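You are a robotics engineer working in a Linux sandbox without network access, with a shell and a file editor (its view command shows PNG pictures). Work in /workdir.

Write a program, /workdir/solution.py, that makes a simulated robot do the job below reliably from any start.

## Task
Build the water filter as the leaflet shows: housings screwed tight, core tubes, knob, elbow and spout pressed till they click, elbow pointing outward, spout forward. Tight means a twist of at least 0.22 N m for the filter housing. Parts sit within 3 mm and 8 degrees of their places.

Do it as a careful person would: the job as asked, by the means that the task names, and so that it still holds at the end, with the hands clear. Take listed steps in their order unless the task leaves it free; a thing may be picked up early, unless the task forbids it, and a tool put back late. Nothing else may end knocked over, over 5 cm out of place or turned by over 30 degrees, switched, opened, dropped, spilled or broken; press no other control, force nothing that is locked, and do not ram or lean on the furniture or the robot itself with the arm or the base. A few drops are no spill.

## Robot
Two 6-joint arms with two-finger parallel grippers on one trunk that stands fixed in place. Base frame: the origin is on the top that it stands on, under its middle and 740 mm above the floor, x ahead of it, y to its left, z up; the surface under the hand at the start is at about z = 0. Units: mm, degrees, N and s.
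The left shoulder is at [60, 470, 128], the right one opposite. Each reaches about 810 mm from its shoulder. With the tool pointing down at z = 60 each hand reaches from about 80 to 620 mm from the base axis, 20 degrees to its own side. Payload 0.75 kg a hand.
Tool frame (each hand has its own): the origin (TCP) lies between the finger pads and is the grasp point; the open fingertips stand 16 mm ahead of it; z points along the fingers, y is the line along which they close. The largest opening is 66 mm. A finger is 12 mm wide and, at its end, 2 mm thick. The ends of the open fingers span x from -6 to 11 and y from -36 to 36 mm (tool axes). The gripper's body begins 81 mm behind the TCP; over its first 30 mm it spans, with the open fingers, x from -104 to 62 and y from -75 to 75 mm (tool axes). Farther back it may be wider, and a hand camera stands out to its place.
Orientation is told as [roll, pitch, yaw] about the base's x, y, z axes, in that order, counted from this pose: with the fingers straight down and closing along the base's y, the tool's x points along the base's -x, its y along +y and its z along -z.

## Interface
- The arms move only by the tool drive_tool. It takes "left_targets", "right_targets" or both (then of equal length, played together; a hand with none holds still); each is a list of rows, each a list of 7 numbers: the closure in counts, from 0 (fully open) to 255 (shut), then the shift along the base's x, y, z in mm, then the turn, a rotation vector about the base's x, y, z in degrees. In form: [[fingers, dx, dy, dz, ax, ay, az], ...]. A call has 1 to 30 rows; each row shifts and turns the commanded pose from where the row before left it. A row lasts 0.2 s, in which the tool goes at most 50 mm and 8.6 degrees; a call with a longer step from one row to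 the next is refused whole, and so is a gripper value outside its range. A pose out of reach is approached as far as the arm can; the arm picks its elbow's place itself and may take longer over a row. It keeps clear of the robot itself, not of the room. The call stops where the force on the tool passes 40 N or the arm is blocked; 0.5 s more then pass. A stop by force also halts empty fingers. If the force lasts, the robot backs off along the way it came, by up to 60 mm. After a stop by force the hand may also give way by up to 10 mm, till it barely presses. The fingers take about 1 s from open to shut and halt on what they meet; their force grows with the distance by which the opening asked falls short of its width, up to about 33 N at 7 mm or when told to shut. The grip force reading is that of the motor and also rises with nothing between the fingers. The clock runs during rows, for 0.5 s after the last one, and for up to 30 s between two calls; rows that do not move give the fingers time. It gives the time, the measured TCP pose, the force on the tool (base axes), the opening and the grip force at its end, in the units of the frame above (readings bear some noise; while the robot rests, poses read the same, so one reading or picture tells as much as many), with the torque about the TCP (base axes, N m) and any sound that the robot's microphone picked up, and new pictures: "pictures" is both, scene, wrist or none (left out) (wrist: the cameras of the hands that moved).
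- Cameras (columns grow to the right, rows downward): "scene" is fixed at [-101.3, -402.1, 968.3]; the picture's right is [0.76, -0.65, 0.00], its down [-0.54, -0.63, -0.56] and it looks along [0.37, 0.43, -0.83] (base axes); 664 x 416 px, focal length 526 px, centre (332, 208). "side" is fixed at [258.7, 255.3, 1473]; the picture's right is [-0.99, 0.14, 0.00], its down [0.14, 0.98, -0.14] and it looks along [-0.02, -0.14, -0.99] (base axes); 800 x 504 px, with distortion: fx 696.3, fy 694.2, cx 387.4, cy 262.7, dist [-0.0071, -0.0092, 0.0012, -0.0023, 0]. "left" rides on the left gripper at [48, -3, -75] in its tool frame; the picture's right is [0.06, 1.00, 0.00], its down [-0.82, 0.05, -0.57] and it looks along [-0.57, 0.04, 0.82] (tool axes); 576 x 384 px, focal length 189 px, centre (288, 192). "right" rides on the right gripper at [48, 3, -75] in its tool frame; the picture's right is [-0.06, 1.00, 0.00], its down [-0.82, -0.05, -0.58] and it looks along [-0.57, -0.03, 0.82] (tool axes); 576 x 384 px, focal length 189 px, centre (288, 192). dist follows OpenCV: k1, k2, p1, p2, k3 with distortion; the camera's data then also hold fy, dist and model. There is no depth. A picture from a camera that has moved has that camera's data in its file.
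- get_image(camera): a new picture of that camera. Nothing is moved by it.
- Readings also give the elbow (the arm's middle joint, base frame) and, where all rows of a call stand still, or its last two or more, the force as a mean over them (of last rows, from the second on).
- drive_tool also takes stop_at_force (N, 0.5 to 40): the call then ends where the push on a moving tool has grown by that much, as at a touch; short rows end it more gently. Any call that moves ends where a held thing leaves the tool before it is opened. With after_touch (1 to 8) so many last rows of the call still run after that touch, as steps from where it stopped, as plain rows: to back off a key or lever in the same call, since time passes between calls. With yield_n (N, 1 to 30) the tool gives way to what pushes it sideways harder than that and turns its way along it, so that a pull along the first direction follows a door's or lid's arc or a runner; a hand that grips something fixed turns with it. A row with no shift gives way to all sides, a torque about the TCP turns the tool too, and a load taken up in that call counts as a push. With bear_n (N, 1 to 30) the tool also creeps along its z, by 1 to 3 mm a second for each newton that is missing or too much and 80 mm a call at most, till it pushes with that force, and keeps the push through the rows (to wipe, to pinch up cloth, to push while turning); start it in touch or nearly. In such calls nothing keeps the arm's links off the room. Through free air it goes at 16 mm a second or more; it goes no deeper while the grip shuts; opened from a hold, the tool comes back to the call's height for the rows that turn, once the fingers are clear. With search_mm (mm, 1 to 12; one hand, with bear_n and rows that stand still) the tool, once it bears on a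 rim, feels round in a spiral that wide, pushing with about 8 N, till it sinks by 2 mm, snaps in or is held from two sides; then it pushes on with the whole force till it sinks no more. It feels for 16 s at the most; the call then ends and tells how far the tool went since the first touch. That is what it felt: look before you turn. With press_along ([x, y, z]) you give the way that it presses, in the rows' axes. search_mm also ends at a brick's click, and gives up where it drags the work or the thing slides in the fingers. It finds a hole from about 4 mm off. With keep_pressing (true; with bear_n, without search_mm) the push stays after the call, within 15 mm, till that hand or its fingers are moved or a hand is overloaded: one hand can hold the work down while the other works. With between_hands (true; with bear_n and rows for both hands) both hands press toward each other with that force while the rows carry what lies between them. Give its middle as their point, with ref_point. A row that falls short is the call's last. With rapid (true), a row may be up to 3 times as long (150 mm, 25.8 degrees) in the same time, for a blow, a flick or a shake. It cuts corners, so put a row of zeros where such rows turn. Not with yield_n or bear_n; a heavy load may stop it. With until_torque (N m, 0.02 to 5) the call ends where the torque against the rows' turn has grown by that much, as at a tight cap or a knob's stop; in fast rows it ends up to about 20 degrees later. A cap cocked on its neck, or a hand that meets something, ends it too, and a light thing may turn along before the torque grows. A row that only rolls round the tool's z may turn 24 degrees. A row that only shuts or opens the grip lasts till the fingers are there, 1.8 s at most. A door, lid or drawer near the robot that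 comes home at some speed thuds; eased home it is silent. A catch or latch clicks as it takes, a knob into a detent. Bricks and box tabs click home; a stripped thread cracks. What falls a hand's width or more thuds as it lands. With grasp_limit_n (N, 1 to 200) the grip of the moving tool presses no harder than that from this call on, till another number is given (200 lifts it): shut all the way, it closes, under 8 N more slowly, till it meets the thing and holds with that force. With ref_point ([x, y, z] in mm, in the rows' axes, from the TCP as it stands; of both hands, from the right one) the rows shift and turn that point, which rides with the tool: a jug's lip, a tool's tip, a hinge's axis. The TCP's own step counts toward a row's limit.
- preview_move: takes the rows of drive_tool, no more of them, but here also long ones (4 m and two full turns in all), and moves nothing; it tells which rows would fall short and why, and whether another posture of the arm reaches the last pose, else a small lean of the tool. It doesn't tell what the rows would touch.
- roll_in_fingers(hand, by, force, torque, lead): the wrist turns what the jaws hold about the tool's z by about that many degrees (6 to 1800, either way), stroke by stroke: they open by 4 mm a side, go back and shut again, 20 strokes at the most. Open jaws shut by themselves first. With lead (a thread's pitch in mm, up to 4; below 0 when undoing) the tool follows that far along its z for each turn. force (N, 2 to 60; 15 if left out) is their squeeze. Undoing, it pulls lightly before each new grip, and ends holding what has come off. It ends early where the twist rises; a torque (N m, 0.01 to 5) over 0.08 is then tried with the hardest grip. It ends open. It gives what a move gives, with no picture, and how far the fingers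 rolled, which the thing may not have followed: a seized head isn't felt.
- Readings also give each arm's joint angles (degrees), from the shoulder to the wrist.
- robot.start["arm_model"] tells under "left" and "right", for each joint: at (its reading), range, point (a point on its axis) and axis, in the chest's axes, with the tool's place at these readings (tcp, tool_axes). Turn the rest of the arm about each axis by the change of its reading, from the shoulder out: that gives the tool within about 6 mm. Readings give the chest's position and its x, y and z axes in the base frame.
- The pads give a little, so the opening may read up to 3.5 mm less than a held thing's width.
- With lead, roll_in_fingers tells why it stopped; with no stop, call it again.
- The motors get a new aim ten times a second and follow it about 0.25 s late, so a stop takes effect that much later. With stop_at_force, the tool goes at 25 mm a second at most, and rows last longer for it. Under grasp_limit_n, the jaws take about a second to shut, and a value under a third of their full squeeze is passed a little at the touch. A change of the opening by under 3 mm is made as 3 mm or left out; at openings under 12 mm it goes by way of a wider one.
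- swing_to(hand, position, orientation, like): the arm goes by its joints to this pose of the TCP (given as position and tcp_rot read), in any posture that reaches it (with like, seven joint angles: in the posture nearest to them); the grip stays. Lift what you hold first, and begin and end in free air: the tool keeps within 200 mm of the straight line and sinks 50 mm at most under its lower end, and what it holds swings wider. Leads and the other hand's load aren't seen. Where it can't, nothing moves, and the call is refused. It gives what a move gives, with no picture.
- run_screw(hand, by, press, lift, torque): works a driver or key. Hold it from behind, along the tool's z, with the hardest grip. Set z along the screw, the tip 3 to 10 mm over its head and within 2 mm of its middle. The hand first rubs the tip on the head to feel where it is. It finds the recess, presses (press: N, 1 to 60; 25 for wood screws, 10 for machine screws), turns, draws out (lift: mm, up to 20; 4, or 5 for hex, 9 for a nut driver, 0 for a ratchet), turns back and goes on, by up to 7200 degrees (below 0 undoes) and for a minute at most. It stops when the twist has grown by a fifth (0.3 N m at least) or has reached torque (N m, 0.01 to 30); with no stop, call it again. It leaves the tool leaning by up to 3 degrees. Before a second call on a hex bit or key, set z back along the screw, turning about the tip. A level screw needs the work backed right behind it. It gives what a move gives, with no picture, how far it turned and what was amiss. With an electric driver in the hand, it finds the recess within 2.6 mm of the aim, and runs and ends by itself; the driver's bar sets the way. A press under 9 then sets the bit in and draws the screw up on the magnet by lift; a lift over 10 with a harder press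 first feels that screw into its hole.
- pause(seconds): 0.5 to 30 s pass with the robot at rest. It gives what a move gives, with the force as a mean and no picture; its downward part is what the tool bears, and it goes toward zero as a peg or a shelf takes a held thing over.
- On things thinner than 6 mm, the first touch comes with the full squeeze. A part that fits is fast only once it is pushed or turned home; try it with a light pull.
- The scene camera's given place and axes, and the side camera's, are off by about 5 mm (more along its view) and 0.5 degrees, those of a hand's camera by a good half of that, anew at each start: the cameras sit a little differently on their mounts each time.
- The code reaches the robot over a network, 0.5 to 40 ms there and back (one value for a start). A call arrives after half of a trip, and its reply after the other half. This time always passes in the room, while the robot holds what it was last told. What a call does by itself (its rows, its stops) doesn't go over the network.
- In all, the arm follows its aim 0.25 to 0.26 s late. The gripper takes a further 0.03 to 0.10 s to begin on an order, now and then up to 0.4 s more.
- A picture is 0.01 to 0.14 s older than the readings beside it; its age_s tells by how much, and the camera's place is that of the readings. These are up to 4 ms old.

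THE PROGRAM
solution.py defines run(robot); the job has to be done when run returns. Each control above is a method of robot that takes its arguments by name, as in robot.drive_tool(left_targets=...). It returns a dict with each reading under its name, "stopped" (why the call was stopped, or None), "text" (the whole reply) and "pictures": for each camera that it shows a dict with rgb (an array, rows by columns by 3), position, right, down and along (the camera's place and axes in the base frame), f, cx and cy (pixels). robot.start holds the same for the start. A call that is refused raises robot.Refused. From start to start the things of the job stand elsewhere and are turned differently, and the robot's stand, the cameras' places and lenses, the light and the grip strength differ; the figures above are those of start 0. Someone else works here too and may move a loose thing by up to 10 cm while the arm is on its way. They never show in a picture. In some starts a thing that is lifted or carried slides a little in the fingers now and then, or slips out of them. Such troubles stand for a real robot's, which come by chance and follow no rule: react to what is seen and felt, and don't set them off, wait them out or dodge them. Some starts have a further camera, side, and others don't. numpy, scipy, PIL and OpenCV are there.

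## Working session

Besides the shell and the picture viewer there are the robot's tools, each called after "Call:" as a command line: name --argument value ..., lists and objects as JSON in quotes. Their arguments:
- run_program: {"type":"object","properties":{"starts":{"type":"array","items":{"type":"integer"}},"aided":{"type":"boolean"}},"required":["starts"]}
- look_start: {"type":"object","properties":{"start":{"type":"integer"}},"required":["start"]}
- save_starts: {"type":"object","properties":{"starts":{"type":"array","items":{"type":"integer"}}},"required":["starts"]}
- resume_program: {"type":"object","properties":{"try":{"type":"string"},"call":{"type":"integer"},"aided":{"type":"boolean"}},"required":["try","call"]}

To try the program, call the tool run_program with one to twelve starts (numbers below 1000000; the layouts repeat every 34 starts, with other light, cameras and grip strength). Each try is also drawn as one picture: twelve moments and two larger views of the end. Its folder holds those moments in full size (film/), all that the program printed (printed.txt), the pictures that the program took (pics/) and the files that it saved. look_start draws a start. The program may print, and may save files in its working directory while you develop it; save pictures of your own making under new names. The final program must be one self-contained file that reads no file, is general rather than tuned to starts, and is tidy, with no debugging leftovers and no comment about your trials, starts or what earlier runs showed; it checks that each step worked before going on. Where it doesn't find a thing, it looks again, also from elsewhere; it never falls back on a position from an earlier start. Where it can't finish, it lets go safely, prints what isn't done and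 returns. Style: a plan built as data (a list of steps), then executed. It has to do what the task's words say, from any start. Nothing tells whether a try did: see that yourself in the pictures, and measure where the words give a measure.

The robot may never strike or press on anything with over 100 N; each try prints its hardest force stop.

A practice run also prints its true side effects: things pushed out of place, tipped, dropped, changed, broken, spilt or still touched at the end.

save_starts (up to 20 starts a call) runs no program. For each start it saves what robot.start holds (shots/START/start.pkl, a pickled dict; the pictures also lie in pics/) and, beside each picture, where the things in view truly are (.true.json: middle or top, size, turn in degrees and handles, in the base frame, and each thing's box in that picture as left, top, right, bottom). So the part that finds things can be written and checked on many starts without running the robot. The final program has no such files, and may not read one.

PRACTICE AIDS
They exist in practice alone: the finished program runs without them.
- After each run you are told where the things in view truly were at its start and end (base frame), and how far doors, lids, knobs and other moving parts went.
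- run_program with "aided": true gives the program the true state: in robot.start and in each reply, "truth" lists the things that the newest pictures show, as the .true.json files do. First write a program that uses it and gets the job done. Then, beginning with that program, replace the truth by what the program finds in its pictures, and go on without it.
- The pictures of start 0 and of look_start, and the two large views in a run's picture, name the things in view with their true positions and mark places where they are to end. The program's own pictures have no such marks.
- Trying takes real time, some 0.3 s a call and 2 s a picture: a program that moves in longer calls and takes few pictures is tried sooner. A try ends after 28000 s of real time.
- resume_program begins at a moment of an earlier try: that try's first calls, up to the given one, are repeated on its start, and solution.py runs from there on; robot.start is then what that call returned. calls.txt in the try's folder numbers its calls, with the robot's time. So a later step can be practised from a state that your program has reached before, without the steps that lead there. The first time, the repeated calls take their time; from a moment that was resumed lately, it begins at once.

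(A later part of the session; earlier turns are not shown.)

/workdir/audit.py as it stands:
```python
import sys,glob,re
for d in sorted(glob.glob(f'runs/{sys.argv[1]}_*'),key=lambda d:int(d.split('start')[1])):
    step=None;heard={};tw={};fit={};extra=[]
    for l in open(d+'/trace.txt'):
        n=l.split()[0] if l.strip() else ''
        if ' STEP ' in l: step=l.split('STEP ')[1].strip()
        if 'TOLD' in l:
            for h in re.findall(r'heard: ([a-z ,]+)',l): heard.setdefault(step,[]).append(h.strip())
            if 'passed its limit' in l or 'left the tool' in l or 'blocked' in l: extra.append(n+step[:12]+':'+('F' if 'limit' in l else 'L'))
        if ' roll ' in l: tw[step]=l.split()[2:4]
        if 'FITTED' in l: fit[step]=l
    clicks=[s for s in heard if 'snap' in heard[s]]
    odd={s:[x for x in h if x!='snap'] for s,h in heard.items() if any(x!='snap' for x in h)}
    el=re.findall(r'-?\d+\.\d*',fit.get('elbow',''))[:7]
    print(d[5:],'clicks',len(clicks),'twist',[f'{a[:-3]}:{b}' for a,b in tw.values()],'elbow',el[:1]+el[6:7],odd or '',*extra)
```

Call:
run_program --starts '[102,104,105,106,107,108,109,110,111,112,113,115]'

```text
start 102: the program ran to its end; ended at 1432 s after 725 calls; force stops 0; side effects: none; picture: runs/031_start102/film.png
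truly, at the start (base frame, mm): filter base middle [308.0, 10.0, 29.0], turned -90.0 degrees; seal ring middle [205.0, 358.0, 19.0], turned -80.0 degrees; white cartridge middle [268.0, -252.0, 35.0], turned 70.0 degrees; top disc middle [431.0, -78.0, 8.0], turned -8.0 degrees; seal ring middle [298.0, 375.0, 19.0], turned -80.0 degrees; black cartridge middle [478.0, -140.0, 35.0], turned 0.0 degrees; top disc middle [150.0, -1.0, 8.0], turned 37.0 degrees; seal ring middle [392.0, 392.0, 19.0], turned -80.0 degrees; green cartridge middle [189.0, -149.0, 35.0], turned 152.0 degrees; top disc middle [440.0, 6.0, 8.0], turned 3.0 degrees; inlet strainer middle [451.0, -393.0, 9.0], turned -61.0 degrees; check valve middle [485.0, -48.0, 9.0], turned 33.0 degrees; core tube middle [205.0, 270.0, 62.0], turned -80.0 degrees; filter housing middle [71.0, -149.0, 28.0], turned -92.0 degrees; core tube middle [259.0, 279.0, 62.0], turned -80.0 degrees; filter housing middle [376.0, -305.0, 28.0], turned -26.0 degrees
truly, at the end (base frame, mm): filter base middle [308.0, 11.0, 29.0], turned -90.0 degrees; seal ring middle [326.0, -75.0, 31.0], turned -32.0 degrees; white cartridge middle [326.0, 96.0, 79.0], turned 55.0 degrees; top disc middle [325.0, 11.0, 122.0], turned 9.0 degrees; seal ring middle [326.0, 96.0, 31.0], turned -149.0 degrees; black cartridge middle [326.0, 10.0, 79.0], turned 15.0 degrees; top disc middle [326.0, 96.0, 122.0], turned 44.0 degrees; seal ring middle [325.0, 12.0, 31.0], turned -131.0 degrees; green cartridge middle [327.0, -74.0, 79.0], turned 138.0 degrees; top disc middle [326.0, -74.0, 122.0], turned 44.0 degrees; inlet strainer middle [325.0, 153.0, 37.0], turned 7.0 degrees; check valve middle [326.0, -132.0, 37.0], turned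 62.0 degrees; core tube middle [326.0, 11.0, 82.0], turned -89.0 degrees; filter housing middle [326.0, -74.0, 91.0], turned 39.0 degrees; core tube middle [326.0, -74.0, 82.0], turned -74.0 degrees; filter housing middle [325.0, 96.0, 91.0], turned -106.0 degrees
TURN spout -2.9 (0.66) -6.2 (0.59)
calls 725 real 1926 cpu 91

start 104: the program ran to its end; ended at 1422 s after 732 calls; force stops 1, the hardest at 59 N; side effects: none; picture: runs/031_start104/film.png
truly, at the start (base frame, mm): filter base middle [308.0, 10.0, 29.0], turned -90.0 degrees; seal ring middle [278.0, 332.0, 19.0], turned -90.0 degrees; white cartridge middle [108.0, -163.0, 35.0], turned -164.0 degrees; top disc middle [587.0, 259.0, 8.0], turned -104.0 degrees; seal ring middle [373.0, 332.0, 19.0], turned -90.0 degrees; black cartridge middle [438.0, -363.0, 35.0], turned 57.0 degrees; top disc middle [416.0, 71.0, 8.0], turned -17.0 degrees; seal ring middle [468.0, 332.0, 19.0], turned -90.0 degrees; green cartridge middle [486.0, -274.0, 35.0], turned 163.0 degrees; top disc middle [185.0, -13.0, 8.0], turned 28.0 degrees; inlet strainer middle [364.0, -385.0, 9.0], turned -155.0 degrees; check valve middle [224.0, -185.0, 9.0], turned 159.0 degrees; core tube middle [263.0, 245.0, 62.0], turned -90.0 degrees; filter housing middle [178.0, -348.0, 28.0], turned 132.0 degrees; core tube middle [318.0, 245.0, 62.0], turned -90.0 degrees; filter housing middle [349.0, -264.0, 28.0], turned 98.0 degrees
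truly, at the end (base frame, mm): filter base middle [309.0, 9.0, 29.0], turned -90.0 degrees; seal ring middle [327.0, -75.0, 31.0], turned -153.0 degrees; white cartridge middle [327.0, 94.0, 79.0], turned -135.0 degrees; top disc middle [327.0, -75.0, 122.0], turned -74.0 degrees; seal ring middle [327.0, 10.0, 31.0], turned -105.0 degrees; black cartridge middle [326.0, 10.0, 79.0], turned 103.0 degrees; top disc middle [326.0, 9.0, 122.0], turned 73.0 degrees; seal ring middle [326.0, 95.0, 31.0], turned -151.0 degrees; green cartridge middle [328.0, -75.0, 79.0], turned -165.0 degrees; top disc middle [326.0, 95.0, 122.0], turned 43.0 degrees; inlet strainer middle [326.0, 153.0, 37.0], turned -151.0 degrees; check valve middle [327.0, -133.0, 37.0], turned 173.0 degrees; core tube middle [327.0, 10.0, 82.0], turned -107.0 degrees; filter housing middle [326.0, 95.0, 91.0], turned -157.0 degrees; core tube middle [327.0, -75.0, 82.0], turned -90.0 degrees; filter housing middle [327.0, -75.0, 91.0], turned 6.0 degrees
TROUBLE 681 spout stopped in row 1 (left hand): the force on the tool passed its limit a
TURN spout 2.3 (0.71) 1.5 (0.60)
calls 732 real 1974 cpu 77

start 105: the program ran to its end; ended at 1359 s after 685 calls; force stops 0; side effects: none; picture: runs/031_start105/film.png
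truly, at the start (base frame, mm): filter base middle [299.0, 13.0, 29.0], turned -90.0 degrees; seal ring middle [278.0, 332.0, 19.0], turned -90.0 degrees; white cartridge middle [182.0, -358.0, 35.0], turned 137.0 degrees; top disc middle [122.0, 348.0, 8.0], turned -21.0 degrees; seal ring middle [373.0, 332.0, 19.0], turned -90.0 degrees; black cartridge middle [184.0, -90.0, 35.0], turned 109.0 degrees; top disc middle [433.0, 105.0, 8.0], turned -44.0 degrees; seal ring middle [468.0, 332.0, 19.0], turned -90.0 degrees; green cartridge middle [127.0, 0.0, 35.0], turned 146.0 degrees; top disc middle [435.0, -129.0, 8.0], turned 180.0 degrees; inlet strainer middle [543.0, -245.0, 9.0], turned 57.0 degrees; check valve middle [503.0, 150.0, 9.0], turned -79.0 degrees; core tube middle [263.0, 245.0, 62.0], turned -90.0 degrees; filter housing middle [175.0, -281.0, 28.0], turned 178.0 degrees; core tube middle [318.0, 245.0, 62.0], turned -90.0 degrees; filter housing middle [299.0, -275.0, 28.0], turned -87.0 degrees
truly, at the end (base frame, mm): filter base middle [299.0, 13.0, 29.0], turned -90.0 degrees; seal ring middle [318.0, 99.0, 31.0], turned -149.0 degrees; white cartridge middle [318.0, 98.0, 79.0], turned -27.0 degrees; top disc middle [318.0, -71.0, 122.0], turned 174.0 degrees; seal ring middle [317.0, 14.0, 31.0], turned -134.0 degrees; black cartridge middle [317.0, 13.0, 79.0], turned 125.0 degrees; top disc middle [317.0, 99.0, 122.0], turned -59.0 degrees; seal ring middle [317.0, -71.0, 31.0], turned -136.0 degrees; green cartridge middle [318.0, -71.0, 79.0], turned 132.0 degrees; top disc middle [318.0, 13.0, 122.0], turned -168.0 degrees; inlet strainer middle [316.0, 157.0, 37.0], turned 47.0 degrees; check valve middle [318.0, -130.0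, 37.0], turned -94.0 degrees; core tube middle [317.0, 13.0, 82.0], turned -104.0 degrees; filter housing middle [317.0, 13.0, 91.0], turned 164.0 degrees; core tube middle [318.0, -72.0, 82.0], turned -90.0 degrees; filter housing middle [317.0, 98.0, 91.0], turned -155.0 degrees
TURN spout -2.2 (0.69) -1.9 (0.62)
calls 685 real 1787 cpu 81

start 106: the program ran to its end; ended at 1379 s after 717 calls; force stops 0; side effects: none; picture: runs/031_start106/film.png
truly, at the start (base frame, mm): filter base middle [253.0, 17.0, 29.0], turned -98.0 degrees; seal ring middle [228.0, 332.0, 19.0], turned -90.0 degrees; white cartridge middle [384.0, -119.0, 35.0], turned 75.0 degrees; top disc middle [508.0, 287.0, 8.0], turned 82.0 degrees; seal ring middle [323.0, 332.0, 19.0], turned -90.0 degrees; black cartridge middle [410.0, -206.0, 35.0], turned 30.0 degrees; top disc middle [407.0, 61.0, 8.0], turned 162.0 degrees; seal ring middle [418.0, 332.0, 19.0], turned -90.0 degrees; green cartridge middle [49.0, -147.0, 35.0], turned 77.0 degrees; top disc middle [306.0, -200.0, 8.0], turned 156.0 degrees; inlet strainer middle [87.0, -26.0, 9.0], turned -73.0 degrees; check valve middle [142.0, -206.0, 9.0], turned 116.0 degrees; core tube middle [213.0, 245.0, 62.0], turned -90.0 degrees; filter housing middle [123.0, -286.0, 28.0], turned 103.0 degrees; core tube middle [268.0, 245.0, 62.0], turned -90.0 degrees; filter housing middle [509.0, -298.0, 28.0], turned 88.0 degrees
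truly, at the end (base frame, mm): filter base middle [255.0, 22.0, 29.0], turned -97.0 degrees; seal ring middle [273.0, 20.0, 31.0], turned -157.0 degrees; white cartridge middle [283.0, 103.0, 79.0], turned 69.0 degrees; top disc middle [273.0, 20.0, 122.0], turned -168.0 degrees; seal ring middle [284.0, 103.0, 31.0], turned -129.0 degrees; black cartridge middle [273.0, 20.0, 79.0], turned 53.0 degrees; top disc middle [283.0, 104.0, 122.0], turned 155.0 degrees; seal ring middle [262.0, -64.0, 31.0], turned 111.0 degrees; green cartridge middle [262.0, -64.0, 79.0], turned 55.0 degrees; top disc middle [263.0, -65.0, 122.0], turned 180.0 degrees; inlet strainer middle [289.0, 161.0, 37.0], turned 89.0 degrees; check valve middle [256.0, -122.0, 37.0], turned 103.0 degrees; core tube middle [263.0, -65.0, 82.0], turned -127.0 degrees; filter housing middle [273.0, 19.0, 91.0], turned 138.0 degrees; core tube middle [273.0, 19.0, 82.0], turned -119.0 degrees; filter housing middle [263.0, -65.0, 91.0], turned 25.0 degrees
TURN spout -0.9 (0.70) -0.7 (0.74)
calls 717 real 1842 cpu 82

start 107: the program ran to its end; ended at 1457 s after 772 calls; force stops 0; side effects: none; picture: runs/031_start107/film.png
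truly, at the start (base frame, mm): filter base middle [328.0, -18.0, 29.0], turned -90.0 degrees; seal ring middle [227.0, 356.0, 19.0], turned -77.0 degrees; white cartridge middle [494.0, -37.0, 35.0], turned -77.0 degrees; top disc middle [206.0, 125.0, 8.0], turned 10.0 degrees; seal ring middle [320.0, 377.0, 19.0], turned -77.0 degrees; black cartridge middle [480.0, -152.0, 35.0], turned -48.0 degrees; top disc middle [483.0, 169.0, 8.0], turned -5.0 degrees; seal ring middle [412.0, 398.0, 19.0], turned -77.0 degrees; green cartridge middle [227.0, -274.0, 35.0], turned -85.0 degrees; top disc middle [477.0, 31.0, 8.0], turned -28.0 degrees; inlet strainer middle [371.0, -248.0, 9.0], turned 114.0 degrees; check valve middle [308.0, 175.0, 9.0], turned -44.0 degrees; core tube middle [232.0, 267.0, 62.0], turned -77.0 degrees; filter housing middle [470.0, -275.0, 28.0], turned 117.0 degrees; core tube middle [285.0, 280.0, 62.0], turned -77.0 degrees; filter housing middle [170.0, -17.0, 28.0], turned -8.0 degrees
truly, at the end (base frame, mm): filter base middle [328.0, -17.0, 29.0], turned -90.0 degrees; seal ring middle [346.0, -102.0, 31.0], turned 168.0 degrees; white cartridge middle [346.0, 68.0, 79.0], turned -70.0 degrees; top disc middle [346.0, -18.0, 122.0], turned 13.0 degrees; seal ring middle [346.0, 69.0, 31.0], turned -133.0 degrees; black cartridge middle [346.0, -17.0, 79.0], turned -44.0 degrees; top disc middle [346.0, 68.0, 122.0], turned -34.0 degrees; seal ring middle [346.0, -18.0, 31.0], turned -60.0 degrees; green cartridge middle [347.0, -102.0, 79.0], turned -100.0 degrees; top disc middle [347.0, -102.0, 122.0], turned -28.0 degrees; check valve middle [347.0, -160.0, 37.0], turned 167.0 degrees; core tube middle [346.0, -17.0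, 82.0], turned -90.0 degrees; filter housing middle [346.0, -17.0, 91.0], turned 23.0 degrees; core tube middle [347.0, -102.0, 82.0], turned -71.0 degrees; filter housing middle [346.0, 68.0, 91.0], turned -96.0 degrees; core tube middle [346.0, 68.0, 82.0], turned -104.0 degrees
TURN spout -0.4 (0.71) -0.8 (0.67)
calls 772 real 1938 cpu 79

start 108: the program ran to its end; ended at 1339 s after 693 calls; force stops 0; side effects: none; picture: runs/031_start108/film.png
truly, at the start (base frame, mm): filter base middle [236.0, -53.0, 29.0], turned 2.0 degrees; seal ring middle [243.0, 334.0, 19.0], turned -98.0 degrees; white cartridge middle [301.0, -173.0, 35.0], turned 84.0 degrees; top disc middle [270.0, 116.0, 8.0], turned 55.0 degrees; seal ring middle [338.0, 321.0, 19.0], turned -98.0 degrees; black cartridge middle [462.0, -108.0, 35.0], turned -110.0 degrees; top disc middle [419.0, 137.0, 8.0], turned -82.0 degrees; seal ring middle [432.0, 308.0, 19.0], turned -98.0 degrees; green cartridge middle [379.0, -267.0, 35.0], turned -138.0 degrees; top disc middle [379.0, 64.0, 8.0], turned -23.0 degrees; inlet strainer middle [213.0, 111.0, 9.0], turned 54.0 degrees; check valve middle [449.0, -333.0, 9.0], turned -163.0 degrees; core tube middle [217.0, 250.0, 62.0], turned -98.0 degrees; filter housing middle [177.0, -258.0, 28.0], turned -158.0 degrees; core tube middle [271.0, 242.0, 62.0], turned -98.0 degrees; filter housing middle [333.0, -352.0, 28.0], turned 176.0 degrees
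truly, at the end (base frame, mm): filter base middle [236.0, -53.0, 29.0], turned 2.0 degrees; seal ring middle [150.0, -39.0, 31.0], turned -162.0 degrees; white cartridge middle [151.0, -38.0, 79.0], turned 117.0 degrees; top disc middle [150.0, -39.0, 122.0], turned 178.0 degrees; seal ring middle [320.0, -32.0, 31.0], turned -59.0 degrees; black cartridge middle [236.0, -35.0, 79.0], turned -93.0 degrees; top disc middle [235.0, -35.0, 122.0], turned -109.0 degrees; seal ring middle [235.0, -35.0, 30.0], turned 152.0 degrees; green cartridge middle [320.0, -31.0, 79.0], turned -104.0 degrees; top disc middle [319.0, -32.0, 122.0], turned -35.0 degrees; inlet strainer middle [92.0, -40.0, 37.0], turned 116.0 degrees; check valve middle [377.0, -29.0, 37.0], turned 9.0 degrees; core tube middle [235.0, -35.0, 82.0], turned -128.0 degrees; filter housing middle [150.0, -38.0, 91.0], turned 72.0 degrees; core tube middle [320.0, -32.0, 82.0], turned -102.0 degrees; filter housing middle [235.0, -35.0, 91.0], turned 70.0 degrees
TURN spout -0.9 (0.65) -0.9 (0.57)
calls 693 real 1858 cpu 75

start 109: the program ran to its end; ended at 1402 s after 772 calls; force stops 5, the hardest at 63 N; side effects: tap leaflet was pushed out of place; picture: runs/031_start109/film.png
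truly, at the start (base frame, mm): filter base middle [281.0, 205.0, 29.0], turned -93.0 degrees; seal ring middle [278.0, 532.0, 19.0], turned -90.0 degrees; white cartridge middle [242.0, -184.0, 35.0], turned 177.0 degrees; top disc middle [148.0, 354.0, 8.0], turned -56.0 degrees; seal ring middle [373.0, 532.0, 19.0], turned -90.0 degrees; black cartridge middle [468.0, -35.0, 35.0], turned 135.0 degrees; top disc middle [426.0, 342.0, 8.0], turned -64.0 degrees; seal ring middle [468.0, 532.0, 19.0], turned -90.0 degrees; green cartridge middle [310.0, -68.0, 35.0], turned 58.0 degrees; top disc middle [467.0, 45.0, 8.0], turned 33.0 degrees; inlet strainer middle [300.0, -11.0, 9.0], turned -128.0 degrees; check valve middle [399.0, 50.0, 9.0], turned 55.0 degrees; core tube middle [263.0, 445.0, 62.0], turned -90.0 degrees; filter housing middle [143.0, -60.0, 28.0], turned -99.0 degrees; core tube middle [318.0, 445.0, 62.0], turned -90.0 degrees; filter housing middle [455.0, -136.0, 28.0], turned 146.0 degrees
truly, at the end (base frame, mm): filter base middle [280.0, 205.0, 29.0], turned -93.0 degrees; seal ring middle [302.0, 290.0, 31.0], turned -123.0 degrees; white cartridge middle [303.0, 289.0, 79.0], turned 67.0 degrees; top disc middle [294.0, 119.0, 122.0], turned -17.0 degrees; seal ring middle [298.0, 204.0, 31.0], turned -138.0 degrees; black cartridge middle [298.0, 205.0, 79.0], turned 147.0 degrees; top disc middle [303.0, 290.0, 122.0], turned -81.0 degrees; seal ring middle [295.0, 119.0, 31.0], turned -139.0 degrees; green cartridge middle [294.0, 119.0, 79.0], turned 56.0 degrees; top disc middle [299.0, 205.0, 122.0], turned 32.0 degrees; inlet strainer middle [306.0, 348.0, 37.0], turned -145.0 degrees; check valve middle [292.0, 62.0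, 37.0], turned 176.0 degrees; core tube middle [298.0, 205.0, 82.0], turned -138.0 degrees; filter housing middle [294.0, 120.0, 91.0], turned 7.0 degrees; core tube middle [300.0, 511.0, 62.0], turned -103.0 degrees; filter housing middle [302.0, 290.0, 91.0], turned -40.0 degrees
TROUBLE 131 mineral core tube stopped in row 2 (right hand): the force on the tool passed its limit 
TROUBLE 154 mineral core tube the tube could not be taken
TROUBLE 161 mineral core tube stopped in row 4 (right hand): the force on the tool passed its limit 
TROUBLE 169 mineral core tube stopped in row 5 (right hand): the force on the tool passed its limit 
TROUBLE 178 mineral core tube stopped in row 5 (right hand): the force on the tool passed its limit 
TROUBLE 182 mineral core tube stopped in row 15 (right hand): the arm was blocked (hand on something
TROUBLE 187 mineral core tube stopped in row 5 (right hand): the force on the tool passed its limit 
NOT DONE mineral core tube stopped in row 5 (right hand): the force on the tool passed its limit at 56 N (the readings are from after the stop); the commanded pose is now the measured one
TURN spout 2.1 (0.58) 0.7 (0.67)
calls 772 real 1927 cpu 86

start 110: the program ran to its end; ended at 1377 s after 715 calls; force stops 0; side effects: none; picture: runs/031_start110/film.png
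truly, at the start (base frame, mm): filter base middle [308.0, 110.0, 29.0], turned -90.0 degrees; seal ring middle [271.0, 434.0, 19.0], turned -88.0 degrees; white cartridge middle [188.0, 215.0, 35.0], turned 142.0 degrees; top disc middle [433.0, 261.0, 8.0], turned -64.0 degrees; seal ring middle [366.0, 438.0, 19.0], turned -88.0 degrees; black cartridge middle [250.0, -108.0, 35.0], turned 9.0 degrees; top disc middle [467.0, 176.0, 8.0], turned -62.0 degrees; seal ring middle [461.0, 442.0, 19.0], turned -88.0 degrees; green cartridge middle [187.0, 88.0, 35.0], turned -74.0 degrees; top disc middle [448.0, 37.0, 8.0], turned -41.0 degrees; inlet strainer middle [425.0, -237.0, 9.0], turned -52.0 degrees; check valve middle [447.0, 112.0, 9.0], turned -13.0 degrees; core tube middle [260.0, 347.0, 62.0], turned -88.0 degrees; filter housing middle [117.0, -70.0, 28.0], turned -116.0 degrees; core tube middle [315.0, 349.0, 62.0], turned -88.0 degrees; filter housing middle [237.0, -261.0, 28.0], turned 13.0 degrees
truly, at the end (base frame, mm): filter base middle [308.0, 110.0, 29.0], turned -90.0 degrees; seal ring middle [326.0, 195.0, 31.0], turned -141.0 degrees; white cartridge middle [325.0, 195.0, 79.0], turned 157.0 degrees; top disc middle [325.0, 196.0, 122.0], turned -79.0 degrees; seal ring middle [327.0, 111.0, 31.0], turned -139.0 degrees; black cartridge middle [325.0, 111.0, 79.0], turned 30.0 degrees; top disc middle [325.0, 110.0, 122.0], turned -102.0 degrees; seal ring middle [326.0, 26.0, 31.0], turned -153.0 degrees; green cartridge middle [326.0, 25.0, 79.0], turned -58.0 degrees; top disc middle [326.0, 25.0, 122.0], turned -55.0 degrees; inlet strainer middle [325.0, 253.0, 37.0], turned -8.0 degrees; check valve middle [326.0, -33.0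, 37.0], turned -46.0 degrees; core tube middle [326.0, 110.0, 82.0], turned -121.0 degrees; filter housing middle [326.0, 25.0, 91.0], turned 123.0 degrees; core tube middle [326.0, 195.0, 82.0], turned -105.0 degrees; filter housing middle [326.0, 110.0, 91.0], turned -68.0 degrees
TROUBLE 585 check valve the valve sits badly in the fingers
TURN spout 2.3 (0.50) -0.0 (0.64)
calls 715 real 1875 cpu 76

start 111: the program ran to its end; ended at 1432 s after 743 calls; force stops 0; side effects: none; picture: runs/031_start111/film.png
truly, at the start (base frame, mm): filter base middle [250.0, 48.0, 29.0], turned -92.0 degrees; seal ring middle [228.0, 382.0, 19.0], turned -90.0 degrees; white cartridge middle [374.0, -119.0, 35.0], turned -31.0 degrees; top disc middle [407.0, 208.0, 8.0], turned 13.0 degrees; seal ring middle [323.0, 382.0, 19.0], turned -90.0 degrees; black cartridge middle [75.0, -72.0, 35.0], turned 133.0 degrees; top disc middle [367.0, 97.0, 8.0], turned -100.0 degrees; seal ring middle [418.0, 382.0, 19.0], turned -90.0 degrees; green cartridge middle [337.0, -199.0, 35.0], turned -87.0 degrees; top disc middle [387.0, 2.0, 8.0], turned -167.0 degrees; inlet strainer middle [124.0, 4.0, 9.0], turned -19.0 degrees; check valve middle [422.0, 60.0, 9.0], turned 0.0 degrees; core tube middle [213.0, 295.0, 62.0], turned -90.0 degrees; filter housing middle [107.0, -314.0, 28.0], turned -167.0 degrees; core tube middle [268.0, 295.0, 62.0], turned -90.0 degrees; filter housing middle [251.0, -291.0, 28.0], turned -115.0 degrees
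truly, at the end (base frame, mm): filter base middle [251.0, 49.0, 29.0], turned -92.0 degrees; seal ring middle [266.0, -36.0, 31.0], turned -63.0 degrees; white cartridge middle [272.0, 133.0, 79.0], turned -168.0 degrees; top disc middle [269.0, 48.0, 122.0], turned -19.0 degrees; seal ring middle [269.0, 49.0, 31.0], turned -152.0 degrees; black cartridge middle [268.0, 49.0, 79.0], turned 161.0 degrees; top disc middle [272.0, 133.0, 122.0], turned -116.0 degrees; seal ring middle [272.0, 133.0, 31.0], turned -149.0 degrees; green cartridge middle [266.0, -36.0, 79.0], turned -75.0 degrees; top disc middle [266.0, -37.0, 122.0], turned -168.0 degrees; inlet strainer middle [274.0, 191.0, 37.0], turned 3.0 degrees; check valve middle [264.0, -94.0, 37.0], turned 7.0 degrees; core tube middle [266.0, -37.0, 82.0], turned -107.0 degrees; filter housing middle [266.0, -37.0, 91.0], turned 90.0 degrees; core tube middle [269.0, 48.0, 82.0], turned -107.0 degrees; filter housing middle [272.0, 133.0, 91.0], turned -144.0 degrees
TURN spout -0.4 (0.76) -0.6 (0.74)
calls 743 real 2013 cpu 80

start 112: the program ran to its end; ended at 1378 s after 722 calls; force stops 0; side effects: none; picture: runs/031_start112/film.png
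truly, at the start (base frame, mm): filter base middle [239.0, 105.0, 29.0], turned -80.0 degrees; seal ring middle [278.0, 432.0, 19.0], turned -90.0 degrees; white cartridge middle [328.0, -126.0, 35.0], turned 14.0 degrees; top disc middle [510.0, 524.0, 8.0], turned -51.0 degrees; seal ring middle [373.0, 432.0, 19.0], turned -90.0 degrees; black cartridge middle [418.0, 155.0, 35.0], turned 179.0 degrees; top disc middle [476.0, -32.0, 8.0], turned -50.0 degrees; seal ring middle [468.0, 432.0, 19.0], turned -90.0 degrees; green cartridge middle [463.0, 82.0, 35.0], turned 124.0 degrees; top disc middle [384.0, -8.0, 8.0], turned -86.0 degrees; inlet strainer middle [457.0, 233.0, 9.0], turned 54.0 degrees; check valve middle [503.0, 233.0, 9.0], turned -119.0 degrees; core tube middle [263.0, 345.0, 62.0], turned -90.0 degrees; filter housing middle [120.0, -181.0, 28.0], turned -152.0 degrees; core tube middle [318.0, 345.0, 62.0], turned -90.0 degrees; filter housing middle [371.0, -229.0, 28.0], turned -138.0 degrees
truly, at the end (base frame, mm): filter base middle [239.0, 105.0, 29.0], turned -80.0 degrees; seal ring middle [271.0, 25.0, 31.0], turned -154.0 degrees; white cartridge middle [242.0, 191.0, 79.0], turned 24.0 degrees; top disc middle [242.0, 192.0, 122.0], turned -116.0 degrees; seal ring middle [242.0, 192.0, 31.0], turned -141.0 degrees; black cartridge middle [256.0, 108.0, 79.0], turned 160.0 degrees; top disc middle [271.0, 24.0, 122.0], turned -25.0 degrees; seal ring middle [256.0, 108.0, 31.0], turned -156.0 degrees; green cartridge middle [270.0, 25.0, 79.0], turned 103.0 degrees; top disc middle [256.0, 108.0, 122.0], turned -78.0 degrees; inlet strainer middle [232.0, 249.0, 37.0], turned 9.0 degrees; check valve middle [281.0,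 -33.0, 37.0], turned -21.0 degrees; core tube middle [257.0, 108.0, 82.0], turned -126.0 degrees; filter housing middle [242.0, 192.0, 91.0], turned -146.0 degrees; core tube middle [242.0, 192.0, 82.0], turned -125.0 degrees; filter housing middle [271.0, 24.0, 91.0], turned -8.0 degrees
TURN spout -2.8 (0.64) 1.7 (0.63)
calls 722 real 1890 cpu 85

start 113: the program ran to its end; ended at 1409 s after 740 calls; force stops 0; side effects: none; picture: runs/031_start113/film.png
truly, at the start (base frame, mm): filter base middle [308.0, 60.0, 29.0], turned -90.0 degrees; seal ring middle [270.0, 395.0, 19.0], turned -90.0 degrees; white cartridge middle [264.0, -215.0, 35.0], turned 3.0 degrees; top disc middle [419.0, 76.0, 8.0], turned -129.0 degrees; seal ring middle [365.0, 395.0, 19.0], turned -90.0 degrees; black cartridge middle [197.0, -45.0, 35.0], turned -121.0 degrees; top disc middle [432.0, -64.0, 8.0], turned 126.0 degrees; seal ring middle [460.0, 396.0, 19.0], turned -90.0 degrees; green cartridge middle [497.0, -304.0, 35.0], turned 128.0 degrees; top disc middle [550.0, -226.0, 8.0], turned 112.0 degrees; inlet strainer middle [388.0, -135.0, 9.0], turned -3.0 degrees; check valve middle [189.0, 63.0, 9.0], turned -40.0 degrees; core tube middle [255.0, 308.0, 62.0], turned -90.0 degrees; filter housing middle [124.0, -58.0, 28.0], turned 118.0 degrees; core tube middle [310.0, 308.0, 62.0], turned -90.0 degrees; filter housing middle [364.0, -251.0, 28.0], turned 95.0 degrees
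truly, at the end (base frame, mm): filter base middle [308.0, 60.0, 29.0], turned -90.0 degrees; seal ring middle [326.0, -24.0, 31.0], turned -60.0 degrees; white cartridge middle [327.0, 145.0, 79.0], turned 63.0 degrees; top disc middle [326.0, 146.0, 122.0], turned -120.0 degrees; seal ring middle [327.0, 145.0, 31.0], turned -137.0 degrees; black cartridge middle [327.0, 60.0, 79.0], turned -106.0 degrees; top disc middle [326.0, -25.0, 122.0], turned 171.0 degrees; seal ring middle [327.0, 60.0, 31.0], turned -153.0 degrees; green cartridge middle [327.0, -24.0, 79.0], turned 173.0 degrees; top disc middle [326.0, 60.0, 122.0], turned 141.0 degrees; inlet strainer middle [327.0, 203.0, 37.0], turned 27.0 degrees; check valve middle [326.0, -82.0, 37.0], turned -44.0 degrees; core tube middle [326.0, -25.0, 82.0], turned -105.0 degrees; filter housing middle [326.0, -25.0, 91.0], turned 76.0 degrees; core tube middle [326.0, 60.0, 82.0], turned -117.0 degrees; filter housing middle [326.0, 60.0, 91.0], turned -141.0 degrees
TURN spout -0.4 (0.64) -1.7 (0.52)
calls 740 real 1869 cpu 80

start 115: the program ran to its end; ended at 1408 s after 728 calls; force stops 0; side effects: none; picture: runs/031_start115/film.png
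truly, at the start (base frame, mm): filter base middle [225.0, -12.0, 29.0], turned -79.0 degrees; seal ring middle [171.0, 312.0, 19.0], turned -90.0 degrees; white cartridge middle [147.0, -295.0, 35.0], turned -52.0 degrees; top disc middle [525.0, 437.0, 8.0], turned 163.0 degrees; seal ring middle [266.0, 312.0, 19.0], turned -90.0 degrees; black cartridge middle [479.0, -373.0, 35.0], turned 9.0 degrees; top disc middle [433.0, 82.0, 8.0], turned -90.0 degrees; seal ring middle [361.0, 312.0, 19.0], turned -90.0 degrees; green cartridge middle [307.0, -259.0, 35.0], turned 24.0 degrees; top disc middle [400.0, -133.0, 8.0], turned -12.0 degrees; inlet strainer middle [460.0, -317.0, 9.0], turned 110.0 degrees; check valve middle [502.0, 137.0, 9.0], turned -145.0 degrees; core tube middle [156.0, 225.0, 62.0], turned -90.0 degrees; filter housing middle [252.0, -342.0, 28.0], turned -153.0 degrees; core tube middle [211.0, 225.0, 62.0], turned -90.0 degrees; filter housing middle [388.0, -223.0, 58.0], turned -110.0 degrees
truly, at the end (base frame, mm): filter base middle [224.0, -14.0, 29.0], turned -79.0 degrees; seal ring middle [259.0, -93.0, 31.0], turned -169.0 degrees; white cartridge middle [224.0, 74.0, 79.0], turned -115.0 degrees; top disc middle [225.0, 73.0, 122.0], turned 102.0 degrees; black cartridge middle [241.0, -10.0, 79.0], turned 66.0 degrees; top disc middle [241.0, -10.0, 122.0], turned 17.0 degrees; seal ring middle [224.0, 73.0, 31.0], turned -152.0 degrees; green cartridge middle [258.0, -93.0, 79.0], turned 37.0 degrees; top disc middle [259.0, -93.0, 122.0], turned 0.0 degrees; inlet strainer middle [212.0, 130.0, 37.0], turned 177.0 degrees; check valve middle [269.0, -151.0, 37.0], turned -160.0 degrees; filter housing middle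 [241.0, -10.0, 91.0], turned 169.0 degrees; filter housing middle [224.0, 73.0, 91.0], turned -104.0 degrees; filter housing middle [258.0, -94.0, 91.0], turned -2.0 degrees; inlet elbow middle [211.0, 138.0, 62.0], turned -78.0 degrees; spout middle [253.0, -154.0, 109.0], turned -77.0 degrees
TURN spout 1.8 (0.76) -0.7 (0.62)
calls 728 real 1949 cpu 74
```

```bash
cd /workdir && python audit.py 031 && grep -v "settle\|sink" runs/031_start109/trace.txt | awk -F'[][]' '$2<=190' | cut -c1-230 | grep -v sighting | head -120
```

```text
031_start102 clicks 6 twist ['1101:0.51', '1154:0.70', '1117:0.52'] elbow ['0.55', '-0.2'] 
031_start104 clicks 6 twist ['1101:0.49', '1114:0.69', '1111:0.47'] elbow ['0.50', '-0.97']  [681]spout:F
031_start105 clicks 6 twist ['1108:0.47', '1111:0.49', '1117:0.53'] elbow ['0.55', '-0.58'] 
031_start106 clicks 6 twist ['1107:0.77', '1104:0.55', '1111:0.61'] elbow ['0.51', '0.97'] 
031_start107 clicks 6 twist ['1087:0.60', '1101:0.53', '1100:0.56'] elbow ['0.58', '-0.22'] 
031_start108 clicks 6 twist ['1091:0.61', '1106:0.96', '1088:0.48'] elbow ['0.55', '-0.56'] 
031_start109 clicks 5 twist ['1087:0.55', '1111:0.54', '1107:0.55'] elbow ['0.49', '-0.34']  [131]mineral core:F [161]mineral core:F [169]mineral core:F [178]mineral core:F [182]mineral core:L [187]mineral core:F
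031_start110 clicks 6 twist ['1090:0.66', '1107:0.59', '1087:0.51'] elbow ['0.65', '-0.27'] 
031_start111 clicks 6 twist ['1106:0.92', '1087:0.66', '1157:0.55'] elbow ['0.56', '-1.06'] 
031_start112 clicks 6 twist ['1087:0.75', '1108:0.48', '1107:0.56'] elbow ['0.51', '-1.67'] 
031_start113 clicks 6 twist ['1087:0.71', '1095:0.46', '1164:0.57'] elbow ['0.55', '-1.01'] 
031_start115 clicks 6 twist ['1108:0.67', '1121:0.50', '1107:0.60'] elbow ['0.52', '0.28'] 
[4] base 0.56 [280. 210.   0.] -95.00
[16] mount [ 0.18  0.88  0.99 -0.13  0.04  0.04] 0.96
[28] mount [ 2.75 -0.65 -5.66  0.33 -0.04  0.02] 0.97
[28] calibrated 1 [ -8.4  -10.01   2.28   1.11  -0.04   0.01  -3.39   2.77   2.85   0.     0.     0.     0.     0.     0.  ] [0. 0. 0. 0. 0. 0.]
[28] calibrated 2 [-3.78 -0.1  -0.4   0.69 -0.24  0.08 -3.38  3.07  2.92  0.    0.    0.    0.    0.    0.  ] [0.3  0.11 0.56 0.31 0.17 0.27]
[28] calibrated 3 [-0.91 -1.22 -0.59  0.51 -0.24  0.08 -3.36  3.02  3.28  0.    0.    0.    0.    0.    0.  ] [0.29 0.16 0.48 0.21 0.21 0.32]
[28] calibrated 4 [-0.98 -0.36 -0.4   0.34 -0.18  0.01 -3.35  3.16  3.46  0.    0.    0.    0.    0.    0.  ] [0.24 0.17 0.41 0.55 0.47 0.43]
[28] calibrated 5 [-0.84 -0.25  0.07  0.13 -0.14 -0.04 -3.33  3.25  3.16  0.    0.    0.    0.    0.    0.  ] [0.4  0.2  0.33 0.48 0.86 0.42]
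[28] calibrated 6 [-0.11  0.13 -0.27  0.19 -0.03 -0.14 -3.34  3.37  3.47  0.    0.    0.    0.    0.    0.  ] [0.29 0.22 0.41 0.69 1.08 0.47]
[28] calibrated 7 [ 0.53 -0.79 -0.05  0.15  0.06 -0.27 -3.33  3.32  3.46  0.    0.    0.    0.    0.    0.  ] [0.36 1.09 0.69 0.76 1.11 0.44]
[28] calibrated 8 [ 8.98  7.16  1.93  2.06  0.04 -0.25 -3.32  3.32  3.45  0.42 -0.15  0.16 -0.13  0.54  1.82] [0.32 1.01 0.66 0.71 1.09 0.41]
[28] calibrated 9 [ 0.46  0.41  0.07  2.17  0.04 -0.25 -3.32  3.32  3.49  0.36 -0.16  0.17 -0.08  0.5   1.8 ] [0.29 0.96 0.64 0.66 1.04 0.4 ]
[28] calibrated 10 [-0.23 -0.16 -0.06  2.12  0.04 -0.25 -3.32  3.32  3.5   0.45 -0.2   0.24 -0.15  0.46  1.93] [0.27 0.92 0.61 0.64 1.02 0.39]
[28] calibrated 11 [ 0.3   0.27  0.06  2.19  0.03 -0.24 -3.32  3.32  3.51  0.39 -0.18  0.25 -0.14  0.39  1.81] [0.26 0.87 0.59 0.62 0.98 0.37]
[28] calibrated 12 [-0.11  0.08 -0.08  2.19  0.02 -0.23 -3.31  3.33  3.58  0.37 -0.14  0.14 -0.06  0.48  1.86] [0.22 0.83 0.67 0.61 0.98 0.36]
[28] calibrated 13 [ 0.05  0.07  0.    2.2   0.02 -0.22 -3.31  3.33  3.6   0.36 -0.14  0.13 -0.05  0.48  1.84] [0.23 0.8  0.65 0.59 0.95 0.35]
[28] calibrated 14 [ 0.28  0.27  0.05  2.27  0.01 -0.22 -3.31  3.33  3.61  0.35 -0.07  0.02 -0.09  0.51  1.77] [0.22 0.77 0.63 0.57 0.93 0.34]
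[28] rack 0.62 [364.25 491.4    1.02] -89.13 leaflet [533.03 218.04  -4.29]
[28] discover ring [(0.9, 458, 536, 18), (0.78, 363, 535, 19), (0.73, 269, 533, 21)] [0.9  0.78 0.73]
[28] discover tube [(1.04, 256, 447, 64), (1.01, 366, 446, 63), (0.63, 490, -428, 5), (0.6, 310, 445, 63), (0.53, 151, 644, 5)] [1.04 1.01 0.63 0.6  0.53 0.46 0.45 0.39]
[28] discover housing [(0.77, 451, -133, 28), (0.71, 440, 186, 29), (0.7, 141, -62, 28)] [0.77 0.71 0.7 ]
[28] discover green cartridge [(0.89, 307, -67, 35)] [0.89]
[28] discover black cartridge [(0.87, 465, -33, 36)] [0.87]
[28] discover white cartridge [(0.86, 240, -183, 35)] [0.86]
[28] discover disc [(0.87, 464, 48, 2), (0.78, 141, 354, 2), (0.77, 420, 346, 3)] [0.87 0.78 0.77]
[28] discover valve [(0.72, 397, 52, 8)] [0.72]
[28] discover strainer [(0.81, 297, -11, 8)] [0.81]
[28] discover knob [(0.91, 119, 83, 8)] [0.91]
[28] discover elbow [(0.66, 300, 636, 13)] [0.66]
[28] discover spout [(0.46, 148, 641, 12), (0.24, 298, -471, 57), (0.23, 535, -448, 11)] [0.46 0.24 0.23 0.23 0.22 0.2  0.18 0.17]
[31] leaning 0.57 [ -0.97  -0.19  -0.13 197.06 663.17  18.15]
[31] leaning 0.27 [ -1.    -0.05   0.01 403.51 755.19  30.45]
[31] discover spout [] [0.53 0.47 0.25 0.21 0.17 0.17 0.11 0.1 ]
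[33] leaning 0.57 [ -0.97  -0.2   -0.14 197.89 663.67  19.77]
[33] leaning 0.54 [  0.09   0.98  -0.18 208.83 386.64  22.44]
[33] discover spout [(0.61, 145, 647, 11)] [0.61 0.47 0.31 0.26 0.25 0.19 0.18 0.16]
[33] STEP sediment seal ring
[34] resync left [-0.01  0.3  -0.  ] [ 0.17 -0.03  0.2  -0.02  0.07  0.06] [ 0.05  0.27  0.16 -0.14 -0.29  0.41]
[34] choose sediment seal ring left 2.01 3.70 0 6 [268.55 532.88  18.05] None
[35] confirm ring 0.47 [-1.56  2.29 -0.65  0.05  0.05 -0.  ] [0.47 0.46 0.35] 
[36] confirm ring 0.38 [ 0.17  0.19 -1.05  0.05  0.05 -0.  ] [0.38 0.38 0.24] 
[38] gripped 4.20 32.90 [ 1.6   0.81  0.95  0.38 -0.63 -0.32]
[39] held ring 4.20  0.43 [0.57 0.38 0.28 0.31 0.06 2.17] 0.46 [ 1.43  0.22  1.49  1.43  1.12 -0.05]
[40] held ring 4.20  0.44 [-0.09 -0.07  0.26  2.27  0.05 -0.21] 0.46 [-0.23 -0.35  1.28  2.08 -4.35 -0.17]
[40] base 437 574 [-0.7   0.62 -0.39  0.25 -0.04  0.05]
[45] enter ring [ 1.4  -0.52 43.56  0.34 -0.    0.03]
[47] opened [0.53 1.56 0.31]
[48] base 393 514 [ 0.44  0.22 -0.08  0.31 -0.11  0.04]
[48] FITTED sediment seal ring 0.82 [ 0.14 -0.06 -1.72  0.8  -0.88 -0.22] [0.8  0.81 0.82 0.38 0.17 0.27 0.28 0.27 0.61 0.56 0.27 0.17]
[48] STEP carbon seal ring
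[49] resync left [-0.11 -0.42  1.5 ] [ 0.13 -0.42 -0.21  0.02  0.33 -0.08] [-0.05  0.1  -0.09  0.03  0.36  0.07]
[49] choose carbon seal ring left 2.23 3.70 0 6 [363.21 534.61  16.28] None
[50] confirm ring 0.49 [-1.16  2.37  0.37  0.02  0.03 -0.  ] [0.49 0.47 0.35] 
[51] confirm ring 0.52 [ 0.05 -0.36 -0.04  0.07  0.   -0.  ] [0.52 0.52] 
[53] gripped 4.20 33.20 [-0.85  1.36  0.77  0.27  0.6  -0.2 ]
[54] held ring 4.20  0.36 [-0.37  0.32  0.26 -0.07 -0.06 -1.35] 0.40 [-1.3  -0.14  1.26  0.2  -1.85  0.28]
[55] held ring 4.20  0.44 [-0.16 -0.28  0.34 -0.22 -0.12 -0.45] 0.45 [-0.3  -0.45  0.64  0.98 -5.58  0.01]
[55] base 479 595 [ 0.55 -0.48 -0.59  0.13 -0.02 -0.06]
[62] enter ring [ 0.66 -0.18 43.75  0.11  0.09 -0.22]
[64] opened [ 1.08  0.96 -0.05]
[65] base 503 598 [ 0.02  0.15 -0.03  0.26  0.03 -0.02]
[65] FITTED carbon seal ring 0.78 [ 1.67  0.27 -1.61  0.4  -0.87  0.04] [0.78 0.77 0.78 0.36 0.24 0.26 0.31 0.56 0.53 0.64 0.63 0.34]
[65] STEP mineral seal ring
[66] resync left [-0.12  0.19  1.18] [-0.   -0.2   0.1   0.02  0.23 -0.02] [-0.04 -0.1   0.01  0.02  0.04  0.04]
[66] choose mineral seal ring left 2.23 3.70 0 6 [458.33 536.05  15.44] None
[67] confirm ring 0.46 [-1.4   2.64  0.72  0.01  0.03 -0.  ] [0.46 0.46 0.33] 
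[68] confirm ring 0.47 [-0.01 -0.11  0.64  0.01  0.   -0.  ] [0.47 0.47 0.34] 
[70] gripped 4.20 33.00 [-0.59 -0.08  0.14 -0.1   0.08 -0.15]
[71] held ring 4.20  0.35 [-0.28  0.25  0.13  0.65 -0.13 -1.01] 0.41 [-0.54 -0.07 -0.04  0.79 -6.57 -0.6 ]
[72] held ring 4.20  0.41 [-0.15 -0.29  0.28 -0.49 -0.09 -0.41] 0.49 [-0.29 -0.44  0.61  0.33 -6.18  0.09]
[72] base 397 482 [ 0.24 -0.23  0.42  0.67  0.28  0.08]
[78] enter ring [ 0.35 -0.89 43.62 -0.34 -0.21 -0.7 ]
[80] opened [ 1.08  0.55 -0.13]
[81] base 429 497 [ 0.42  0.56  0.66  0.75  0.27 -0.05]
[81] FITTED mineral seal ring 0.79 [ 1.14  0.72 -1.15  0.48 -0.25 -0.18] [0.79 0.79 0.78 0.36 0.26 0.3  0.2  0.58 0.54 0.56 0.68 0.37]
[81] STEP sediment core tube
[82] resync left [ 0.21 -0.19  0.48] [ 0.21 -0.02  0.17 -0.02  0.1   0.06] [ 0.09 -0.04 -0.   -0.07 -0.28  0.07]
[82] choose sediment core tube left 0.00 66 0 6 [365.54 446.19   8.78] None
[83] confirm tube 0.48 [-2.77  1.7  -0.19 -0.54  0.12  0.01] [0.48 0.46 0.38] leans
[84] confirm tube 0.65 [ 1.21  0.68 -0.79  0.94 -0.5   0.03] [0.65 0.65] leans
[85] gripped 8.40 32.60 [ 0.74  0.79  0.54  1.11 -0.45 -0.26]
[86] held tube 8.40  0.35 [ 0.04 -0.37  0.07 -0.67  0.3  -0.01] 0.42 [-2.59 -0.15  2.52 -0.73  2.53  0.07]
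[87] held tube 8.40  0.29 [-0.16  0.03 -0.16 -0.12 -0.02 -0.  ] 0.33 [-7.07  0.5   1.31  0.94 13.15 -0.1 ]
[87] base 629 719 [-1.28 -0.08 -0.55  0.31 -0.2   0.05]
[94] enter tube [ 0.47  0.01 38.9   0.16  0.53  0.02]
[96] TOLD heard: snap
[96] pressed 6 [ 0.16 -0.32 27.83  0.09  0.01  0.17] [4.3, -2.4, 16.4] heard: snap
[98] opened [ 0.3 -0.   0.2]
[99] base 596 640 [-0.25  0.81 -0.06  0.43 -0.06 -0.08]
[99] FITTED sediment core tube 0.53 [ 0.06  0.1  -0.98  0.16 -0.16 -0.01] [0.53 0.53 0.42 0.42]
[99] STEP carbon core tube
[100] resync left [ 0.31 -0.37  0.96] [ 0.23 -0.12  0.17 -0.05 -0.14  0.07] [ 0.12  0.04 -0.05  0.05 -0.14  0.13]
[100] choose carbon core tube left 0.00 66 0 6 [255.64 446.85   9.65] None
[101] confirm tube 0.51 [-2.57 -0.6  -0.14  0.31 -0.98  0.01] [0.51 0.39] leans
[102] confirm tube 0.55 [ 1.1  -0.5   0.06  0.11  0.12  0.01] [0.55 0.53] leans
[104] gripped 8.40 33.20 [ 0.84  0.83 -0.94  0.27 -0.33  0.47]
[105] held tube 8.40  0.18 [ 0.1  -0.12  0.06 -0.03 -0.03 -0.  ] 0.20 [-7.89  0.01  9.23  0.29 18.16 -0.04]
[106] held tube 8.40  0.36 [ 1.04  0.12  0.21 -0.13 -0.12 -0.  ] 0.20 [-1.92  0.16 -5.95  0.33 11.15 -0.03]
[106] base 547 616 [ 1.11 -1.35 -0.2   0.19 -0.29  0.04]
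[112] enter tube [ 0.06 -1.05 38.31 -0.21 -0.27 -0.09]
[114] TOLD heard: snap
[114] pressed 6 [ 0.04 -0.93 29.12 -0.1  -0.23  0.1 ] [6.8, -8.6, 19.3] heard: snap
[116] opened [-0.94 -1.27  0.08]
[117] base 533 565 [-0.02  0.59 -0.18  0.23 -0.24 -0.04]
[117] FITTED carbon core tube 0.66 [-0.04  0.23  2.85  0.5  -0.58 -0.03] [0.65 0.66 0.54 0.48]
[117] STEP mineral core tube
[118] resync left [ 0.11 -0.19  0.58] [-0.26 -0.01 -0.02 -0.07  0.11 -0.26] [-0.02  0.08 -0.07  0.04 -0.04 -0.18]
[118] choose mineral core tube right 24.74 70 75 0 [ 489.38 -373.58    4.81] None
[120] confirm tube 0.47 [ 6.16 14.19 -0.06  0.    0.   -0.64] [0.47 0.4  0.35] 
[120] choose mineral core tube right 24.75 70 75 0 [ 496.13 -359.39    4.81] None
[121] confirm tube 0.47 [ 6.33  5.85  0.09  0.   -0.   -0.76] [0.47 0.37 0.34] 
[121] choose mineral core tube right 24.75 70 75 0 [ 503.18 -353.55    4.81] None
[122] confirm tube 0.42 [  7.36 -13.93   0.05  -0.     0.    -0.76] [0.42 0.34 0.32] 
[122] choose mineral core tube right 24.75 70 75 0 [ 511.26 -367.5     4.81] None
[123] confirm tube 0.40 [ 8.23  9.86  0.01 -0.    0.   -0.92] [0.4  0.31 0.29] 
[123] choose mineral core tube right 24.76 70 75 0 [ 520.36 -357.67    4.81] None
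[124] confirm tube 0.43 [  8.47 -14.68   0.15  -0.01   0.    -1.13] [0.43 0.34 0.33] 
[124] choose mineral core tube right 24.76 70 75 0 [ 529.89 -372.42    4.81] None
[125] confirm tube 0.44 [ 9.55 10.39  0.06  0.   -0.   -0.88] [0.44 0.36 0.32] 
[125] choose mineral core tube right 24.76 70 75 0 [ 540.27 -362.09    4.81] None
```

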